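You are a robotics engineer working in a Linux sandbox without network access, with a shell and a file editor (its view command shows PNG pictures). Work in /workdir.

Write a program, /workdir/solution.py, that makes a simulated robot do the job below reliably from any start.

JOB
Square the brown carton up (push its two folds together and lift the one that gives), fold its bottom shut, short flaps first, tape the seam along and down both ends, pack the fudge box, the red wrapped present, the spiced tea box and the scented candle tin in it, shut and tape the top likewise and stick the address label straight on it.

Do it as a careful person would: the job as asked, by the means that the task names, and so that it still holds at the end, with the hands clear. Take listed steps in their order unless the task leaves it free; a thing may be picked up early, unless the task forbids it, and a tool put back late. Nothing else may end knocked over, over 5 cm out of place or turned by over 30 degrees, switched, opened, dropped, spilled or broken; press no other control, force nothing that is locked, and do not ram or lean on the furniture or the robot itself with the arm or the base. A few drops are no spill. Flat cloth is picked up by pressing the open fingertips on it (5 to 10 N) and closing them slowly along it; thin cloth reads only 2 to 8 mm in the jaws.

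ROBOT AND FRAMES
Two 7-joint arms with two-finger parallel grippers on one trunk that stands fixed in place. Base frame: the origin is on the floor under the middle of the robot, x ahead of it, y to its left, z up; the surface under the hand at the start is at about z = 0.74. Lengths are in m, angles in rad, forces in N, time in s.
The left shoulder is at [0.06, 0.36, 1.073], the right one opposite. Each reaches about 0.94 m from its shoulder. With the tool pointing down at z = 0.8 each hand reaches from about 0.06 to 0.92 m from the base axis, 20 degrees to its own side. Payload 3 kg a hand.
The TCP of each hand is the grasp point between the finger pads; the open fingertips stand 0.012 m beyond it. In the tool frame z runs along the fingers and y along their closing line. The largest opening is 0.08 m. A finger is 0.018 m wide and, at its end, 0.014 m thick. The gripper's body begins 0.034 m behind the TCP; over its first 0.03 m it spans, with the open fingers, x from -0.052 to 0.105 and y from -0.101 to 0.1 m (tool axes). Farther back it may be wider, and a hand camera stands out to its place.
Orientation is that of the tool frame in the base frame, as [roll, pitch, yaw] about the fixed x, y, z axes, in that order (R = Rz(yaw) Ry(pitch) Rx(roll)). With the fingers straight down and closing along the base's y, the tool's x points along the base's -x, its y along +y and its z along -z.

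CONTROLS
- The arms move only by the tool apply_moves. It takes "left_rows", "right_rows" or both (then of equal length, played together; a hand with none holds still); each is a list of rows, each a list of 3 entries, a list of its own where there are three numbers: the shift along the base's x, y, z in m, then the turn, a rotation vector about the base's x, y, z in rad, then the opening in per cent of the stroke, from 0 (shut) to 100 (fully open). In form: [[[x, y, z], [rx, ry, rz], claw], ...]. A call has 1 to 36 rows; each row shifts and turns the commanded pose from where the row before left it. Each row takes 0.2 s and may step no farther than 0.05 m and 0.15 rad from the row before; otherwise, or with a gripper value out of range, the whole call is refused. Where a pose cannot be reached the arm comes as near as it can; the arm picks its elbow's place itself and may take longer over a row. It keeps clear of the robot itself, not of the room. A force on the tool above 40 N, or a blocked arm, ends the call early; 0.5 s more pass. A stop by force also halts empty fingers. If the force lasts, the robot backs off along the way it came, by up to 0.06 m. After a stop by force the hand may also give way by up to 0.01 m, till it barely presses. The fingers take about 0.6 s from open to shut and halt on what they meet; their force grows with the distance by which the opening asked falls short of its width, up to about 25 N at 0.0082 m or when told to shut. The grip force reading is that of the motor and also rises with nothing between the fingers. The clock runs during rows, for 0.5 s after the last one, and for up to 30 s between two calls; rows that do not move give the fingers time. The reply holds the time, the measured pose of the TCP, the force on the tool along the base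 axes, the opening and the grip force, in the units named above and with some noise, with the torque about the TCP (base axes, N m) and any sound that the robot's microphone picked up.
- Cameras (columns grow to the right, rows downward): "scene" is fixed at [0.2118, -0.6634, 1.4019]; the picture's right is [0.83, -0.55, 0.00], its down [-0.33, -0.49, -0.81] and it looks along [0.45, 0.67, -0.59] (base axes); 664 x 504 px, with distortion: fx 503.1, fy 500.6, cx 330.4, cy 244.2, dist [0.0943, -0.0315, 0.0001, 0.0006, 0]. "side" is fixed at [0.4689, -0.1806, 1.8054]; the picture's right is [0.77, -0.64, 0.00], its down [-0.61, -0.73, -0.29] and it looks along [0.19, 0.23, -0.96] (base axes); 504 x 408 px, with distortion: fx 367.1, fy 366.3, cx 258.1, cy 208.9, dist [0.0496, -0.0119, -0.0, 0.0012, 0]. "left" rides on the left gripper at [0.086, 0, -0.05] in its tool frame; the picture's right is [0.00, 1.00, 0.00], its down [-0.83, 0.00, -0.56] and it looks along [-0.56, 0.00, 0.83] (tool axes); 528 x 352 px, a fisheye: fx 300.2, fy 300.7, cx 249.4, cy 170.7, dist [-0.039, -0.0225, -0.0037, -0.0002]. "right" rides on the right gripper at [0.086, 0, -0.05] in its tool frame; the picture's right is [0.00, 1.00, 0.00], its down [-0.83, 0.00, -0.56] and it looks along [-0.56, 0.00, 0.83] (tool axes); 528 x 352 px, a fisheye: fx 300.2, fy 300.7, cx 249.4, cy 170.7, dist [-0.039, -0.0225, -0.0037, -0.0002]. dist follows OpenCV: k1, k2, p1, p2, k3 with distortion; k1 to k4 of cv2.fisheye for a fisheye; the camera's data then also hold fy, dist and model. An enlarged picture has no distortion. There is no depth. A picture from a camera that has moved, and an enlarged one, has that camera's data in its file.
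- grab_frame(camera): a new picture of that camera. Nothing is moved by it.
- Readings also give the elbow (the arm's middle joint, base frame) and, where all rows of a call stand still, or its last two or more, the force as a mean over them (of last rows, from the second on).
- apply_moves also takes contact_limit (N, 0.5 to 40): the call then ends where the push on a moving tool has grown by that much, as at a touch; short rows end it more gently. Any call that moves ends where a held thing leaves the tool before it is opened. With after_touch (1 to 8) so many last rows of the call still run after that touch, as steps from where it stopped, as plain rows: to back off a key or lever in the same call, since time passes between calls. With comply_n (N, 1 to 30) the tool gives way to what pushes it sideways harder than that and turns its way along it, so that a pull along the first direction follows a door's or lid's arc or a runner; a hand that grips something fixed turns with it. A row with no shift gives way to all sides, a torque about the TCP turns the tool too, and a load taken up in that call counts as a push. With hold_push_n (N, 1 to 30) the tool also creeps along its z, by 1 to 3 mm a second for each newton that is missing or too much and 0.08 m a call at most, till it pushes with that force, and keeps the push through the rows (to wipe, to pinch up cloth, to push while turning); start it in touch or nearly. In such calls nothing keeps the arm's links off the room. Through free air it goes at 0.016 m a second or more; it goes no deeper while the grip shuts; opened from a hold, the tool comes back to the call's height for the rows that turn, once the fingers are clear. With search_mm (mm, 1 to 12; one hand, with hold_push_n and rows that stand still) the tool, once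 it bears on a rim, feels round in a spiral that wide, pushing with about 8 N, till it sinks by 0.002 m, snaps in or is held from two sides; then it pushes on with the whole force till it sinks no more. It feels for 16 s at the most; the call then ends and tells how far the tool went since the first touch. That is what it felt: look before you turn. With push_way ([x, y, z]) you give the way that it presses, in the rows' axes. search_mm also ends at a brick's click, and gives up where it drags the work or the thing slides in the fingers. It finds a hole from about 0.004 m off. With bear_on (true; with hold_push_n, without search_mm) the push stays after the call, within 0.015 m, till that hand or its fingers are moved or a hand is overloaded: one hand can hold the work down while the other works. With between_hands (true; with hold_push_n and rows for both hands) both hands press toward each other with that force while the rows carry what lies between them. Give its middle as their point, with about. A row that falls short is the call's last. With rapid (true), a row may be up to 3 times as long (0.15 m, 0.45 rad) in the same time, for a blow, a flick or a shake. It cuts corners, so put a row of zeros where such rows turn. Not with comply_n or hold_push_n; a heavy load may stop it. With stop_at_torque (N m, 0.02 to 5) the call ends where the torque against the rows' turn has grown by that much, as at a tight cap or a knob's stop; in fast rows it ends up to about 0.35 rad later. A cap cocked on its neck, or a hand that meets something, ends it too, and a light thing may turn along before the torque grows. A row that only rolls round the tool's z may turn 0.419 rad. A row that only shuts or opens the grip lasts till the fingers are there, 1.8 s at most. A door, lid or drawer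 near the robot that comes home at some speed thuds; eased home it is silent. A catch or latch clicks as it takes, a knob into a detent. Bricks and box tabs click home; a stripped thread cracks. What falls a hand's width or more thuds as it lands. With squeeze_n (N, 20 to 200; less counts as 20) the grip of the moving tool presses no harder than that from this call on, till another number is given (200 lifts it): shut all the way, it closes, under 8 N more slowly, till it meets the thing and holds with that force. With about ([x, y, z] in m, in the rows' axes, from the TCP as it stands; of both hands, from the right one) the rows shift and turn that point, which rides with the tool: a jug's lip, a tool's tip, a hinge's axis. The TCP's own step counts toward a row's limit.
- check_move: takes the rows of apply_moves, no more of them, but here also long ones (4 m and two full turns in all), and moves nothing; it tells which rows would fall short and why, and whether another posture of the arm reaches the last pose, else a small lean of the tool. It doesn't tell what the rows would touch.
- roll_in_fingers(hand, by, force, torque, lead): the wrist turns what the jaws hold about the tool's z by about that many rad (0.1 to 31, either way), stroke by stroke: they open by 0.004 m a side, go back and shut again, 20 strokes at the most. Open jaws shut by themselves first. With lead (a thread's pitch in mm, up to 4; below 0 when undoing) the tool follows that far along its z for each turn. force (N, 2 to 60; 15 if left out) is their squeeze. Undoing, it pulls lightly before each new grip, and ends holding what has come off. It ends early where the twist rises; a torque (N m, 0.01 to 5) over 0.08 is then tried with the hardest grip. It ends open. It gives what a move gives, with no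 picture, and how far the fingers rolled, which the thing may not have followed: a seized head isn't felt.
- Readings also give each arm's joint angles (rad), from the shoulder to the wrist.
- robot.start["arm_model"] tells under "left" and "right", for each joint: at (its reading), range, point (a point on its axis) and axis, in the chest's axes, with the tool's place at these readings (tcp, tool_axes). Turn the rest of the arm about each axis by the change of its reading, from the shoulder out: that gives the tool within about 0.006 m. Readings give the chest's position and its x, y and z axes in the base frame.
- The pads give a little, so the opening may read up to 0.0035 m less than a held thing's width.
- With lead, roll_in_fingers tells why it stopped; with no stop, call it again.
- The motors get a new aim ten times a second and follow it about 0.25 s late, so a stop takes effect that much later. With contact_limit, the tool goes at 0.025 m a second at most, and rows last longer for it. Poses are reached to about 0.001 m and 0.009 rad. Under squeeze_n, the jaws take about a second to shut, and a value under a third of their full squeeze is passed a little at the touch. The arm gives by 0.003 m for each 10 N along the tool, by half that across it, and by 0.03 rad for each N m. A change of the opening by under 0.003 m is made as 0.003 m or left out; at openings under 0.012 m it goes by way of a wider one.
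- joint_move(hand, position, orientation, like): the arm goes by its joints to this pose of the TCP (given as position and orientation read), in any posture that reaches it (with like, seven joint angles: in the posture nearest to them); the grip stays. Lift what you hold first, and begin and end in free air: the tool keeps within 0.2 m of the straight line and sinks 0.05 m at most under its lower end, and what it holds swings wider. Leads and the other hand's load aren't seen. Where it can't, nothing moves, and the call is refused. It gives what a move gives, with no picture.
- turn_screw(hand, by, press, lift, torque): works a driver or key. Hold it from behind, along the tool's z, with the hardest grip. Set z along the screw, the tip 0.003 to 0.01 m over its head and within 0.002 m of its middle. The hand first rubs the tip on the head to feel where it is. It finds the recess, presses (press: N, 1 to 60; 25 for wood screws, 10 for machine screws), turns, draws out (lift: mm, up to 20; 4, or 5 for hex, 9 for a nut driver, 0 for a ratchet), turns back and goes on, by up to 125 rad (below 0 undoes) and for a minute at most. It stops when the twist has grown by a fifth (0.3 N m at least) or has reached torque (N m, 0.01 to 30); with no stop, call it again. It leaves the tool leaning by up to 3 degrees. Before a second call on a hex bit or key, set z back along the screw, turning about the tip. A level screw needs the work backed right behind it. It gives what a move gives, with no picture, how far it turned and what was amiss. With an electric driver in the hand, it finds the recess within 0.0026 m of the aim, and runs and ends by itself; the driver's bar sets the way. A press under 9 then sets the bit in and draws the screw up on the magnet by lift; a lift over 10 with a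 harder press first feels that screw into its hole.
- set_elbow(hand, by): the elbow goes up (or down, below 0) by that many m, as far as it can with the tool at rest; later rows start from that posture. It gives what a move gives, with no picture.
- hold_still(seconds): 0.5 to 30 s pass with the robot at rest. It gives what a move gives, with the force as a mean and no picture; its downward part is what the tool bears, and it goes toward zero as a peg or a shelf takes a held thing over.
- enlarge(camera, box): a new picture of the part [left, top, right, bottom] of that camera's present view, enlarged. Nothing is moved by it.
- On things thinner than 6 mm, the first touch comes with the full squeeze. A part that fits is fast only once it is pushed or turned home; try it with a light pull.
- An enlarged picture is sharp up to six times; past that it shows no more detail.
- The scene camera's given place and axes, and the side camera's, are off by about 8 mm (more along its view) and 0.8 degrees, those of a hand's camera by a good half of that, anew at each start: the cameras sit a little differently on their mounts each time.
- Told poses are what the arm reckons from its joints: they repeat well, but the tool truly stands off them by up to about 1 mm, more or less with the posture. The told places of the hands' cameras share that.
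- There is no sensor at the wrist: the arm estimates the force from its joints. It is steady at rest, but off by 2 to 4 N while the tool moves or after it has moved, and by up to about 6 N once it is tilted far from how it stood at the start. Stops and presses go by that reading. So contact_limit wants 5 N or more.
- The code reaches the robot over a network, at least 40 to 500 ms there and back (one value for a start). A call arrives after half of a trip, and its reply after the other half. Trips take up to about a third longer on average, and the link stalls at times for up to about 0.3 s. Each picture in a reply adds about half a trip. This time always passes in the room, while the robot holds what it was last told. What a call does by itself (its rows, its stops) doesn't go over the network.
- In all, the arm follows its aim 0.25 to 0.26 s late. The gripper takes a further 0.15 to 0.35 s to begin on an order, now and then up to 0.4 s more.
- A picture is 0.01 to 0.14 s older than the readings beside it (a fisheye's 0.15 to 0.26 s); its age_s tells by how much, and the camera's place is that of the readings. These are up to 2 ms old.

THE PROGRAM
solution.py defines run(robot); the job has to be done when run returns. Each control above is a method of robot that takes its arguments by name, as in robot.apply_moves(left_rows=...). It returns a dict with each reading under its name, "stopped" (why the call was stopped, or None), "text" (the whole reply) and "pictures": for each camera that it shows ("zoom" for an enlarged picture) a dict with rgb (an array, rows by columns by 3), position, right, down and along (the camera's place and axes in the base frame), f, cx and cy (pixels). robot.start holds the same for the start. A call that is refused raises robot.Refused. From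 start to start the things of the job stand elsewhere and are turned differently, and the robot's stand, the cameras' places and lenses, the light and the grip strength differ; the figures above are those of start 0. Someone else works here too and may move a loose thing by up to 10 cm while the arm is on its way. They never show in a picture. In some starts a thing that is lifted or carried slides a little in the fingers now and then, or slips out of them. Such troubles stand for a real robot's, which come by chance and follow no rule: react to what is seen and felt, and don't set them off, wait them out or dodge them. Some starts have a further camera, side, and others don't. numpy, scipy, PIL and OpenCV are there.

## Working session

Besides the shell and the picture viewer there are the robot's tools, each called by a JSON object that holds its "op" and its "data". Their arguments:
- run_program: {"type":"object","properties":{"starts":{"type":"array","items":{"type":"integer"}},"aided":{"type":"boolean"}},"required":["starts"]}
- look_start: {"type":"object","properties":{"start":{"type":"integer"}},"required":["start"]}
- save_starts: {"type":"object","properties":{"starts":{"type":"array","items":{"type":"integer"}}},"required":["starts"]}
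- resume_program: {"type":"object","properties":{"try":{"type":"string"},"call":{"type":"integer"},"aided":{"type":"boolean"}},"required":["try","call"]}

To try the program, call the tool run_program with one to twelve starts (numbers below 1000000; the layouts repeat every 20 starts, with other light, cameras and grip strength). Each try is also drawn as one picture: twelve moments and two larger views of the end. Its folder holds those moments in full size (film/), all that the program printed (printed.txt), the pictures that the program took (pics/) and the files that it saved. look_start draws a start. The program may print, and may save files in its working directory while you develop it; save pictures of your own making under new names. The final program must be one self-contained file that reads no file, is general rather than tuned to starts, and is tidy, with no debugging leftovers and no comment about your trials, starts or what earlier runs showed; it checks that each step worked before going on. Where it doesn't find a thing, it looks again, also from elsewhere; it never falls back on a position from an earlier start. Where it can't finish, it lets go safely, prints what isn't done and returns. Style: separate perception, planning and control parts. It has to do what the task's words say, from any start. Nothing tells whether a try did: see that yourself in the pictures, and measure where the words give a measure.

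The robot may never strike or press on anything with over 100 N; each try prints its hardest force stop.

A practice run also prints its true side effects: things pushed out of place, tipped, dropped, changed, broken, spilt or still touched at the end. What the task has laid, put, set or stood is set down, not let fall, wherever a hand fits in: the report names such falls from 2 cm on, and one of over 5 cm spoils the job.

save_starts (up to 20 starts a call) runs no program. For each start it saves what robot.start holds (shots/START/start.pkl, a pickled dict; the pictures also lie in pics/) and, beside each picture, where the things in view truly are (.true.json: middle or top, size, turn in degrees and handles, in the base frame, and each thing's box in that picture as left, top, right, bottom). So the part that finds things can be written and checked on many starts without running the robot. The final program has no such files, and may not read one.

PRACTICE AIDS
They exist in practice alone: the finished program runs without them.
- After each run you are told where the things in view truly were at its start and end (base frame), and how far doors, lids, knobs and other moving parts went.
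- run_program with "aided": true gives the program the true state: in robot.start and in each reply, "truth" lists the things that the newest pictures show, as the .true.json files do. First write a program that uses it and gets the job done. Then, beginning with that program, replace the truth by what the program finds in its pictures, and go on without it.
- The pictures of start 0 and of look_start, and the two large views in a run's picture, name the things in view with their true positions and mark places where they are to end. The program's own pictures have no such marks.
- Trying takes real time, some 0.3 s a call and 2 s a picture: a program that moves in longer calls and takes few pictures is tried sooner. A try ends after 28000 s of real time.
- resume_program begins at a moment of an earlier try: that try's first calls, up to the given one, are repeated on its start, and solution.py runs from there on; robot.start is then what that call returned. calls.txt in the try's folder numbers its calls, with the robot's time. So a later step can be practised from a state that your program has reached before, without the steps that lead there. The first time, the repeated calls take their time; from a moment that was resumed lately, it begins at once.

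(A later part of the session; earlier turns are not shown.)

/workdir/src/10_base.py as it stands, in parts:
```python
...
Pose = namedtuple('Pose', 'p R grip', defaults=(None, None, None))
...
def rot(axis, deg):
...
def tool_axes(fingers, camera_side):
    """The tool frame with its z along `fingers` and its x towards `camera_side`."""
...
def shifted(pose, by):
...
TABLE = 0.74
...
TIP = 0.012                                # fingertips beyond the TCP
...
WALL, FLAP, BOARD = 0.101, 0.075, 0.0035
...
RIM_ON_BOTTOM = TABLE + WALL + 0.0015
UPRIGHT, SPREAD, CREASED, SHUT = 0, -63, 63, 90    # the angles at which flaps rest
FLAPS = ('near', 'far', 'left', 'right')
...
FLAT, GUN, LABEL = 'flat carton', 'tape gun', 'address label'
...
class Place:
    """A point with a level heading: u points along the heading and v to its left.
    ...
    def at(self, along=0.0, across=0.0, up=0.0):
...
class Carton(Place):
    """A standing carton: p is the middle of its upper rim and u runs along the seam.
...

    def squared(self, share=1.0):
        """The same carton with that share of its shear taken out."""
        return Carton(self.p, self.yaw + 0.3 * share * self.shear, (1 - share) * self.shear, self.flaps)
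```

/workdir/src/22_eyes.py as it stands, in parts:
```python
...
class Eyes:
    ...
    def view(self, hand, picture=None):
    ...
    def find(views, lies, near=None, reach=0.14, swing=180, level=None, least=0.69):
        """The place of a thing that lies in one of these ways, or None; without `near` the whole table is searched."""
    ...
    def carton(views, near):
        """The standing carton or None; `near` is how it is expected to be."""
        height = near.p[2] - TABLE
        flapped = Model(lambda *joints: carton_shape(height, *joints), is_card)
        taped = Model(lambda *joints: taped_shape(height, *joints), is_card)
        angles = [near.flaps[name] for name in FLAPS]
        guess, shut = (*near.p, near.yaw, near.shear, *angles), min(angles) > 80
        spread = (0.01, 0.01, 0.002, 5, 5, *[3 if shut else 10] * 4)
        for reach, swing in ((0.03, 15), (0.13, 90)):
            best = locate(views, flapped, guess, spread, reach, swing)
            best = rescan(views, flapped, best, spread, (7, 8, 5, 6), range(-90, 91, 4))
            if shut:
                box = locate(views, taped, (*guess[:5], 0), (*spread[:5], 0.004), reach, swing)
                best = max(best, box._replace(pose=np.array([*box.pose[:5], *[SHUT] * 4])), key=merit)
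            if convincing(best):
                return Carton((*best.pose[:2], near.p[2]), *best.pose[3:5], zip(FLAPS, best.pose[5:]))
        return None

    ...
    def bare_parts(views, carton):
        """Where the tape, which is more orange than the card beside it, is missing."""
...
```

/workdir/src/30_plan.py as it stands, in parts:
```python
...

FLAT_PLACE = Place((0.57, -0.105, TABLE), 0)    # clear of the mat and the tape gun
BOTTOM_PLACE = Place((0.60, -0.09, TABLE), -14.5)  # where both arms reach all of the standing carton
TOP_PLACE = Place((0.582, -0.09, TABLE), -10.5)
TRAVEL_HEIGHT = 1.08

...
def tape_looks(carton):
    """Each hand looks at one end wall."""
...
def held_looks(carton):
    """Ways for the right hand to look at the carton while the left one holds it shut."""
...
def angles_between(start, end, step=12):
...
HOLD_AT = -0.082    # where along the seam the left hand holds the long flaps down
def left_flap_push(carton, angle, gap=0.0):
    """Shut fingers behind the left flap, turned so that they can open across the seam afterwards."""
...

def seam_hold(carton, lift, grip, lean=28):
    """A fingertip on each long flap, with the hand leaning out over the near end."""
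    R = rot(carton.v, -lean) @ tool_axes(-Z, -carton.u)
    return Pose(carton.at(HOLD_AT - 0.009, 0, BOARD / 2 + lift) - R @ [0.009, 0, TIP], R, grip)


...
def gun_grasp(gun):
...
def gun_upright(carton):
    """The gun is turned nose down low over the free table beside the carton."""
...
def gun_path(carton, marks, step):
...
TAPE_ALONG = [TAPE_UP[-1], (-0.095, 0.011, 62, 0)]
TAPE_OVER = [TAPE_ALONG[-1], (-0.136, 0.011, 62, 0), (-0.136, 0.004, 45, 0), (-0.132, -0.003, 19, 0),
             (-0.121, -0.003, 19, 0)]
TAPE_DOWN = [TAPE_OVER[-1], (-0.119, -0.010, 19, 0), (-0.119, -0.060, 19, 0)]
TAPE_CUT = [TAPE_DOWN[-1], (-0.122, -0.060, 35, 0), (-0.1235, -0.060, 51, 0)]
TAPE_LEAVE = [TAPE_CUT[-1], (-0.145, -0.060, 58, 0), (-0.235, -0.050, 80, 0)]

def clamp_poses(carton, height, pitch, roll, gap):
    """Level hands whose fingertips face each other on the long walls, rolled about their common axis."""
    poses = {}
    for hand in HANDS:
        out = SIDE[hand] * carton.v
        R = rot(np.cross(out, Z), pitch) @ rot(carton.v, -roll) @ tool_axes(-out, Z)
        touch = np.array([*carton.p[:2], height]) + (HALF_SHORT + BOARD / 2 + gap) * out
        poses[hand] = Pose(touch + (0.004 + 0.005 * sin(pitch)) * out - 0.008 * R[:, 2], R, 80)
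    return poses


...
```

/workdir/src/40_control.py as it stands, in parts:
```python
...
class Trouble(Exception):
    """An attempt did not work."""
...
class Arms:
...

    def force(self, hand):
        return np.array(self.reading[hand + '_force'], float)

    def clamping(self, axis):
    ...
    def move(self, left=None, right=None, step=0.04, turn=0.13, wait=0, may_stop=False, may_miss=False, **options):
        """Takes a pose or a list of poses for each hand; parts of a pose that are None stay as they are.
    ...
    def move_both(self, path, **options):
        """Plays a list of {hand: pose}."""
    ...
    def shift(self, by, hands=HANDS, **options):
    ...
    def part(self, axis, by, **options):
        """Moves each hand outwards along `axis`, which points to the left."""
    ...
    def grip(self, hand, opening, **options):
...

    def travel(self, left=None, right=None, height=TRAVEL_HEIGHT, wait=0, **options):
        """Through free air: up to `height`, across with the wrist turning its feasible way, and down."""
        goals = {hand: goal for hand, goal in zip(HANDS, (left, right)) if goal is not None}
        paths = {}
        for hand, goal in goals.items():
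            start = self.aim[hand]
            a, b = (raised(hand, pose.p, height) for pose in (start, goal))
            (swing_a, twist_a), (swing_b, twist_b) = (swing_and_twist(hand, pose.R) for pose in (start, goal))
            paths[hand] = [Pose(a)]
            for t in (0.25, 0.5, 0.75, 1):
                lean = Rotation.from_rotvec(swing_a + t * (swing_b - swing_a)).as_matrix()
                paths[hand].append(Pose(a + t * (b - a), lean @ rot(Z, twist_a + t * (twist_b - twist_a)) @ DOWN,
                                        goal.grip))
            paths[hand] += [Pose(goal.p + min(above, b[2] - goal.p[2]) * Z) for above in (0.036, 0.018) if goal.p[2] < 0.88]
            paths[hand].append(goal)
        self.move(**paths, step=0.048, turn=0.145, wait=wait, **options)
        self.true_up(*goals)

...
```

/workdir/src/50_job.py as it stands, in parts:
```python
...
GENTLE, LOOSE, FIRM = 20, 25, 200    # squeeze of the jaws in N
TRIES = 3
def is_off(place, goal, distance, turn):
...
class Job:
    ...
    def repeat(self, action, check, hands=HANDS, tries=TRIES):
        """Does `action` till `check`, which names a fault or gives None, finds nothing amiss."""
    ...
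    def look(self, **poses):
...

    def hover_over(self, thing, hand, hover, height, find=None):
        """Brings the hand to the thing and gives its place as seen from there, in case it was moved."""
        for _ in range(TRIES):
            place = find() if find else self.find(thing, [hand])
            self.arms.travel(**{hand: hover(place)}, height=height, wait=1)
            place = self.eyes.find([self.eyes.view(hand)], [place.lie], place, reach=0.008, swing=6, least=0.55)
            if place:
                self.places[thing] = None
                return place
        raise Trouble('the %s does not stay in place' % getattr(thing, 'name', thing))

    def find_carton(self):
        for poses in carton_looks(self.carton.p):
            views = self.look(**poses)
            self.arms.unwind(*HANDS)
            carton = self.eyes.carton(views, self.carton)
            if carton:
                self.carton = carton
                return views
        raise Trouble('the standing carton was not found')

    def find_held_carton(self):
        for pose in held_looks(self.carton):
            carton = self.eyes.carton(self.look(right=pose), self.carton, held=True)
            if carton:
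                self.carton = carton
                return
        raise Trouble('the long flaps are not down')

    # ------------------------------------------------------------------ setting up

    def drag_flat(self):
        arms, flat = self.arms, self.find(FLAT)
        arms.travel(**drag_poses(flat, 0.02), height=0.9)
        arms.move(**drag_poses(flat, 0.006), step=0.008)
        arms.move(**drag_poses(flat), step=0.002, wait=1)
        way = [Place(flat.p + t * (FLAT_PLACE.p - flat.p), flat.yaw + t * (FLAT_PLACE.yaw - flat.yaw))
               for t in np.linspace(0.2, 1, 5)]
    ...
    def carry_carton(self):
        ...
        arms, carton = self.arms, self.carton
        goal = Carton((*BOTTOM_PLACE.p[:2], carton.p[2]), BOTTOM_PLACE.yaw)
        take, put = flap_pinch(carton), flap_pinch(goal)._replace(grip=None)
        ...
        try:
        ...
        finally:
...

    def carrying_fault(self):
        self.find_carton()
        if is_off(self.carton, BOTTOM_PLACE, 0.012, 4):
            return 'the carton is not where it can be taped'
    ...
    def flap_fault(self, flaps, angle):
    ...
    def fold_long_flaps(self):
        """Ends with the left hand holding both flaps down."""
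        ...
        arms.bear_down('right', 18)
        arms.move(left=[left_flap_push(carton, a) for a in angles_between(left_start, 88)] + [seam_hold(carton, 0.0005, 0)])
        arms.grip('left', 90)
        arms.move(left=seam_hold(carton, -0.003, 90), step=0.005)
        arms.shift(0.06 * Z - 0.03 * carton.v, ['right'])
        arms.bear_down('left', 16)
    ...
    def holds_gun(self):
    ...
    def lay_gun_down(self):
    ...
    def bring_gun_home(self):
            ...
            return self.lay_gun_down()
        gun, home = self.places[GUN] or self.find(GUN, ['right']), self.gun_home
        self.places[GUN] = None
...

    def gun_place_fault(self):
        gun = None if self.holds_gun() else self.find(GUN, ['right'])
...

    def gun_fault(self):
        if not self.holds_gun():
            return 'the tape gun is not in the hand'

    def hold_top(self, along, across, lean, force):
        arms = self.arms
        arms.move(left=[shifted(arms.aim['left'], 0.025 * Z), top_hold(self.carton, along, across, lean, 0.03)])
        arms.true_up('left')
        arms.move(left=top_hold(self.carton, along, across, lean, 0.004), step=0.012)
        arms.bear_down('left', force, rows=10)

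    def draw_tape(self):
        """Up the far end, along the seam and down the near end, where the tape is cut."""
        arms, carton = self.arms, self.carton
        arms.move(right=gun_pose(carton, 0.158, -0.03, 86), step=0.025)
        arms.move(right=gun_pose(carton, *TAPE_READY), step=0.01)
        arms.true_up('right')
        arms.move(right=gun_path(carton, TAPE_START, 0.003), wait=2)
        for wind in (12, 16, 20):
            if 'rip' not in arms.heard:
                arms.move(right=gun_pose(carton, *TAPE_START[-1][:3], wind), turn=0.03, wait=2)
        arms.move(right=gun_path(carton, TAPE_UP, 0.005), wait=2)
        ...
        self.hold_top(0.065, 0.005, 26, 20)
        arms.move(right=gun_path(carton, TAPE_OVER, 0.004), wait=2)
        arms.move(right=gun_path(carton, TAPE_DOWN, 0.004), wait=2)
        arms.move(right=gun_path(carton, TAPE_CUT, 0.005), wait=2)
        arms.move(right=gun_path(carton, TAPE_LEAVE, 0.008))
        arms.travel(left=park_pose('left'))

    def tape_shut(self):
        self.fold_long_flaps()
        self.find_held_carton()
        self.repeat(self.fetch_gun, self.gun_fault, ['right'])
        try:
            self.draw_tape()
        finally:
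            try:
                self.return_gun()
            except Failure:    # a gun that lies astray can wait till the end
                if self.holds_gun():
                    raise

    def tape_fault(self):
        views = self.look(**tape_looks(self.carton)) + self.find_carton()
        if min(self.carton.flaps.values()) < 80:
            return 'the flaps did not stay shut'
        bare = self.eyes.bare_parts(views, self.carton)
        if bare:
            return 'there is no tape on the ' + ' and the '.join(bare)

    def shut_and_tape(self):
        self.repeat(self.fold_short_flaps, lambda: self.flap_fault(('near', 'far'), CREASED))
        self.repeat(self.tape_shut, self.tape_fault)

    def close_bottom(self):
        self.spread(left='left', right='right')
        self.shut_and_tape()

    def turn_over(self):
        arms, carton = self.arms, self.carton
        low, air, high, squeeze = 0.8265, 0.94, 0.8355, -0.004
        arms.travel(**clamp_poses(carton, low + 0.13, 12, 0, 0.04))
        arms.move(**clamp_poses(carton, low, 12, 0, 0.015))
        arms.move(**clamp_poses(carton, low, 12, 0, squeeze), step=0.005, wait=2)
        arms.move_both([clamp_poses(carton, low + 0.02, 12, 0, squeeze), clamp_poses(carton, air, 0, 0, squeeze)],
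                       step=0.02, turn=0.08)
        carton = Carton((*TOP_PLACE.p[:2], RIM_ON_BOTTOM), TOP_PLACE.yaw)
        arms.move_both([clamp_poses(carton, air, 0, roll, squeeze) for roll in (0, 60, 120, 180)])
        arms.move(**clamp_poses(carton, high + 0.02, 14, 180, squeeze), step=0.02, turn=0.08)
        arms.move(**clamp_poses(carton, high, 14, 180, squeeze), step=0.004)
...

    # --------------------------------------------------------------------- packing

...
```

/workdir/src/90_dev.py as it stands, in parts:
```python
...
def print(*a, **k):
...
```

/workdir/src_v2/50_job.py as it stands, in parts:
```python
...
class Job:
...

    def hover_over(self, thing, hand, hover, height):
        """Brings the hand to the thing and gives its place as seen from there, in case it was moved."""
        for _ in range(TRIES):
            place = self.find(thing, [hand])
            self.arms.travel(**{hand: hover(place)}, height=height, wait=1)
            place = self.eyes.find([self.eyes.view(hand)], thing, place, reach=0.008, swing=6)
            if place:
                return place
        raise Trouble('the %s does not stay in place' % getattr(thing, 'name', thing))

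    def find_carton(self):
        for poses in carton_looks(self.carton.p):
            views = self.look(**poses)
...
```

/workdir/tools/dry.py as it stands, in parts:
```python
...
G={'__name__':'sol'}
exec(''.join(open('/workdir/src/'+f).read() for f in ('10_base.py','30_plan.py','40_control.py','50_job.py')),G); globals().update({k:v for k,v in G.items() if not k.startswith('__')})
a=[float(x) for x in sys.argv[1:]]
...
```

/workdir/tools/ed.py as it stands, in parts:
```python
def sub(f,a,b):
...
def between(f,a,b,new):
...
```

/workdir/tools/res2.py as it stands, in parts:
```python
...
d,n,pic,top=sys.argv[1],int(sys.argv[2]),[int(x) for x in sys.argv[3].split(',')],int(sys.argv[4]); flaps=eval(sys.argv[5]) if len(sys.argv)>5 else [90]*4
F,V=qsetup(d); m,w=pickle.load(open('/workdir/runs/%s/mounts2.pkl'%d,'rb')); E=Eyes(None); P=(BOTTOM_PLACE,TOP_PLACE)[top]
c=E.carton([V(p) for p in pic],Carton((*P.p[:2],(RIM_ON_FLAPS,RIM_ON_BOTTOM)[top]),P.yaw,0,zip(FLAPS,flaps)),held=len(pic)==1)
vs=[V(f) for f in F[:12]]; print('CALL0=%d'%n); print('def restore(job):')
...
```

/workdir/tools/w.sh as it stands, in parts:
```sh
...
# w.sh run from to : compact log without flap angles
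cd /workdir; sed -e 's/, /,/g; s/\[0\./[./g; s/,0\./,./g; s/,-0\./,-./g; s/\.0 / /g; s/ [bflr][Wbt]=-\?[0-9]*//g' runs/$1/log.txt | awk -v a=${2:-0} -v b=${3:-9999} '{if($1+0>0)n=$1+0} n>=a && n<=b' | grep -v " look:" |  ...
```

```bash
cd /workdir; grep -h "turn_over" runs/076_start54/log.txt runs/070_start41/log.txt| sed -e 's/, /,/g; s/\[0\./[./g; s/,0\./,./g; s/,-0\./,-./g; s/\.0 / /g; s/ [bflr][Wbt]=-\?[0-9]*//g' | cut -c1-100 | awk 'NR==3||NR==4||NR==5||NR==13||NR==14'; cat > /tmp/e.py <<'EOF'
exec(open('/workdir/tools/ed.py').read())
between('30_plan.py', 'FLAT_PLACE = ', 'TRAVEL_HEIGHT', '''FLAT_PLACE = Place((0.57, -0.105, TABLE), 0)          # clear of the mat and the tape gun
TAPING_PLACE = Place((0.606, -0.09, TABLE), -9)      # where both arms reach all of the standing carton
FOLDING_PLACE = Place(TAPING_PLACE.p, -13)           # the carton turns a little as its flaps square it
''')
sub('30_plan.py', '''def seam_hold(carton, lift, grip, lean=28):
    """A fingertip on each long flap, with the hand leaning out over the near end."""
    R = rot(carton.v, -lean) @ tool_axes(-Z, -carton.u)
    return Pose(carton.at(HOLD_AT - 0.009, 0, BOARD / 2 + lift) - R @ [0.009, 0, TIP], R, grip)
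''', '''def seam_hold(carton, across, lift, grip):
    """Fingertips that part across the seam, with the hand leaning out over the near end."""
    R = rot(carton.v, -28) @ tool_axes(-Z, -carton.u)
    return Pose(carton.at(HOLD_AT - 0.009, across, BOARD / 2 + lift) - R @ [0.009, 0, TIP], R, grip)
''')
between('30_plan.py', 'TAPE_OVER = ', 'def clamp_poses', '''

def tape_finish(squeeze):
    """The ways round the near edge, down the wall, through the cut and clear. Weak jaws give more and go deeper."""
    wall, low = np.interp(squeeze, [20, 40], [-0.115, -0.1205]), np.interp(squeeze, [20, 40], [-0.046, -0.060])
    over = [TAPE_ALONG[-1], (-0.136, 0.011, 62, 0), (-0.136, 0.004, 45, 0), (-0.132, -0.003, 10, 0), (-0.122, -0.003, 10, 0)]
    down = [over[-1], (wall, -0.008, 10, 0), (wall, low, 10, 0)]
    cut = [down[-1], (-0.122, -0.060, 35, 0), (-0.1235, -0.060, 51, 0)]
    leave = [cut[-1], (-0.145, -0.060, 58, 0), (-0.235, -0.050, 80, 0)]
    return over, down, cut, leave


''')
sub('30_plan.py', "def clamp_poses(carton, height, pitch, roll, gap):", "def clamp_poses(carton, height, pitch=12, roll=0, gap=-0.004):")
sub('40_control.py', '''    def force(self, hand):''', '''    def squeeze(self, hand):
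        return self.reading[hand + '_grip_force']

    def force(self, hand):''')
f='50_job.py'
between(f, '    def hover_over(self', '    def find_carton', '''    def hover_over(self, thing, hand, hover, height):
        """Brings the hand to the thing and gives its place as seen from there, in case it was moved."""
        for _ in range(TRIES):
            place = self.find(thing, [hand])
            self.arms.travel(**{hand: hover(place)}, height=height, wait=1)
            place = self.eyes.find([self.eyes.view(hand)], [place.lie], place, reach=0.008, swing=6, least=0.55)
            if place:
                self.places[thing] = None
                return place
        raise Trouble('the %s does not stay in place' % getattr(thing, 'name', thing))

''')
between(f, '    def find_held_carton(self):', '    # ------------------------------------------------------------------ setting up', '''    def find_held_carton(self):
        views = []
        for pose in held_looks(self.carton):
            views += self.look(right=pose)
            carton = self.eyes.carton(views, self.carton)
            if carton and carton.is_shut():
                self.carton = carton
                return
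        raise Trouble('the long flaps are not down')

''')
sub('10_base.py', '''    def squared(self''', '''    def is_shut(self):
        return min(self.flaps.values()) > 80

    def squared(self''')
sub('22_eyes.py', '''        angles = [near.flaps[name] for name in FLAPS]
        guess, shut = (*near.p, near.yaw, near.shear, *angles), min(angles) > 80
        spread = (0.01, 0.01, 0.002, 5, 5, *[3 if shut else 10] * 4)
''', '''        guess = (*near.p, near.yaw, near.shear, *(near.flaps[name] for name in FLAPS))
        spread = (0.01, 0.01, 0.002, 5, 5, *[3 if near.is_shut() else 10] * 4)
''')
sub('22_eyes.py', "            if shut:\n", "            if near.is_shut():\n")
sub(f, "goal = Carton((*BOTTOM_PLACE.p[:2], carton.p[2]), BOTTOM_PLACE.yaw)", "goal = Carton((*FOLDING_PLACE.p[:2], carton.p[2]), FOLDING_PLACE.yaw)")
sub(f, "is_off(self.carton, BOTTOM_PLACE, 0.012, 4)", "is_off(self.carton, FOLDING_PLACE, 0.012, 4)")
sub(f, '''        arms.move(left=[left_flap_push(carton, a) for a in angles_between(left_start, 88)] + [seam_hold(carton, 0.0005, 0)])
        arms.grip('left', 90)
        arms.move(left=seam_hold(carton, -0.003, 90), step=0.005)
''', '''        arms.move(left=[left_flap_push(carton, a) for a in angles_between(left_start, 88)] + [seam_hold(carton, 0.026, 0, 0)])
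        arms.grip('left', 40)
        arms.move(left=[seam_hold(carton, 0.016, 0, 60), seam_hold(carton, 0.006, 0, 90)], step=0.005, wait=1)
        arms.move(left=seam_hold(carton, 0.006, -0.003, 90), step=0.005)
''')
between(f, '    def gun_place_fault(self):', '    def hold_top(self', '''    def gun_fault(self):
        gun = None if self.holds_gun() else self.find(GUN)
        if not gun or gun.lie != GUN or is_off(gun, self.gun_home, 0.035, 18):
            return 'the tape gun does not lie in its place'

    def tidy_gun(self):
        if self.holds_gun() or self.gun_fault():
            self.repeat(self.bring_gun_home, self.gun_fault, ['right'], tries=7)

    def fetch_gun(self):
        arms = self.arms
        gun = self.hover_over(GUN, 'right', lambda place: shifted(gun_grasp(place), 0.08 * Z), 0.9)
        arms.move(right=[shifted(gun_grasp(gun), 0.04 * Z), gun_grasp(gun)], step=0.01)
        arms.grip('right', 0, squeeze_n=FIRM)
        if not self.holds_gun():
            arms.grip('right', 60)
            raise Trouble('the tape gun was missed')
        arms.shift(0.11 * Z, ['right'], step=0.02)
        arms.travel(right=gun_upright(self.carton), height=0)

''')
sub(f, "self.places[GUN] or self.find(GUN, ['right']), self.gun_home", "self.places[GUN] or self.find(GUN), self.gun_home")
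sub(f, '''        arms.move(right=gun_path(carton, TAPE_OVER, 0.004), wait=2)
        arms.move(right=gun_path(carton, TAPE_DOWN, 0.004), wait=2)
        arms.move(right=gun_path(carton, TAPE_CUT, 0.005), wait=2)
        arms.move(right=gun_path(carton, TAPE_LEAVE, 0.008))
''', '''        for marks, step in zip(tape_finish(arms.squeeze('right')), (0.004, 0.004, 0.005, 0.008)):
            arms.move(right=gun_path(carton, marks, step), wait=2)
''')
between(f, '    def tape_shut(self):', '    # --------------------------------------------------------------------- packing', '''    def tape_shut(self):
        self.tidy_gun()
        if min(self.carton.flaps.values()) > 0 and is_off(self.carton, TAPING_PLACE, 0.008, 2.5):
            self.slide_carton()
        self.fold_long_flaps()
        self.find_held_carton()
        if is_off(self.carton, TAPING_PLACE, 0.028, 5):
            raise Trouble('the carton has slid out of reach')
        try:
            self.fetch_gun()
            self.draw_tape()
        finally:
            if self.holds_gun():
                self.lay_gun_down()

    def tape_fault(self):
        views = self.look(**tape_looks(self.carton)) + self.find_carton()
        if not self.carton.is_shut():
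            return 'the flaps did not stay shut'
        bare = self.eyes.bare_parts(views, self.carton)
        if bare:
            return 'there is no tape on the ' + ' and the '.join(bare)

    def shut_and_tape(self):
        self.repeat(self.fold_short_flaps, lambda: self.flap_fault(('near', 'far'), CREASED))
        self.repeat(self.tape_shut, self.tape_fault, tries=5)

    def close_bottom(self):
        self.spread(left='left', right='right')
        self.shut_and_tape()

    # ----------------------------------------------------------- moving the carton

    def clamp_carton(self):
        """Takes the carton between the hands and gives the height at which they hold it."""
        arms, carton = self.arms, self.carton
        height = max(carton.p[2] - 0.09, TABLE + 0.075)
        arms.travel(**clamp_poses(carton, height + 0.13, gap=0.04))
        arms.move(**clamp_poses(carton, height, gap=0.015))
        arms.move(**clamp_poses(carton, height), step=0.005, wait=2)
        if arms.clamping(carton.v) < 5:
            arms.part(carton.v, 0.03, step=0.008)
            raise Trouble('the hands missed the carton')
        return height

    def release_carton(self, height, pitch=12, roll=0):
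        arms, carton = self.arms, self.carton
        arms.move(**clamp_poses(carton, height, pitch, roll), step=0.004)
        arms.move(**clamp_poses(carton, height, pitch, roll, 0.015), step=0.008)
        arms.move(**clamp_poses(carton, height + 0.15, pitch, roll, 0.04))
        self.find_carton()

    def slide_carton(self):
        height, old = self.clamp_carton(), self.carton
        self.carton = Carton((*TAPING_PLACE.p[:2], old.p[2]), TAPING_PLACE.yaw, old.shear, old.flaps)
        self.arms.move_both([clamp_poses(carton, height + 0.006) for carton in (old, self.carton)], step=0.008, turn=0.05)
        self.release_carton(height)

    def roll_carton(self):
        arms, air = self.arms, 0.94
        height = self.clamp_carton()
        landing = TABLE + self.carton.p[2] - height + 0.0055
        arms.move_both([clamp_poses(self.carton, height + 0.02), clamp_poses(self.carton, air, 0)], step=0.02, turn=0.08)
        self.carton = Carton((*TAPING_PLACE.p[:2], RIM_ON_BOTTOM), TAPING_PLACE.yaw)
        arms.move_both([clamp_poses(self.carton, air, 0, roll) for roll in (0, 60, 120, 180)])
        arms.move(**clamp_poses(self.carton, landing + 0.02, 14, 180), step=0.02, turn=0.08)
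        self.release_carton(landing, 14, 180)

    def rolling_fault(self):
        self.find_carton()
        if self.carton.is_shut():
            return 'the carton has not been turned over'

    def turn_over(self):
        self.tidy_gun()
        self.repeat(self.roll_carton, self.rolling_fault)

''')
sub(f, "        arms.move(**clamp_poses(carton, height + 0.15, pitch, roll, 0.04))\n        self.find_carton()\n", "        arms.move(**clamp_poses(carton, height + 0.15, pitch, roll, 0.04))\n")
sub(f, "        self.release_carton(height)\n", "        self.release_carton(height)\n        self.find_carton()\n")
EOF
python3 /tmp/e.py; grep -n "BOTTOM_PLACE\|TOP_PLACE\|gun_place_fault\|return_gun\|TAPE_OVER" src/*.py; sed -i 's/P=(BOTTOM_PLACE,TOP_PLACE)\[top\]/P=TAPING_PLACE/; s/,held=len(pic)==1//' tools/res2.py; tools/b.sh; python3 - <<'EOF'
print(0.74+0.9165-0.8265+0.0055)
EOF
```

```text
130 t316 turn_over:1477 L[4,2,1] o65 R[-1,1,-1] o64 q0.16 g0 | C[.616,-.009,.866] y172 t90
131 t318 turn_over:1478 L[4,11,2] o65 R[-2,-8,1] o64 q0.11 g0 | C[.618,-.008,.866] y172 t90
132 t320 turn_over:1479 L[2,10,-1] o65 R[-4,-6,1] o64 q0.23 g0 | C[.618,-.008,.98] y172 t90
135 t319 turn_over:1323 L[3,-1,2] o63.9 R[-4,0,0] o63.9 q-0.27 g0 | C[.616,-.008,.866] y170 t90
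136 t320 turn_over:1324 L[3,6,4] o63.9 R[-5,-10,0] o63.9 q-0.40 g0 | C[.617,-.006,.866] y170 t90
0.8354999999999998
```

```bash
cd /workdir; ls; ls src tools; wc -l src/*.py solution.py; ls runs | tail -15
```

```text
__pycache__
dev
old
pics
runs
shots
solution.py
src
src_v1
src_v2
src_v3
start0
tools
view
src:
10_base.py
20_percept.py
21_fit.py
22_eyes.py
30_plan.py
40_control.py
50_job.py
60_run.py
90_dev.py

tools:
D.py
P.py
Q.py
b.sh
dry.py
ed.py
f.sh
g.sh
ik.py
l.sh
last.sh
mk.sh
mont.py
pics.py
rect.py
res.py
res2.py
s.sh
show.sh
v.sh
w.sh
   159 src/10_base.py
   117 src/20_percept.py
   252 src/21_fit.py
   106 src/22_eyes.py
   304 src/30_plan.py
   184 src/40_control.py
   505 src/50_job.py
    15 src/60_run.py
    79 src/90_dev.py
  1721 solution.py
  3442 total
075_start48
075_start49
075_start50
075_start51
075_start52
075_start53
075_start54
075_start55
075_start56
075_start57
076_start46
076_start53
076_start54
076_start56
077_start53
```

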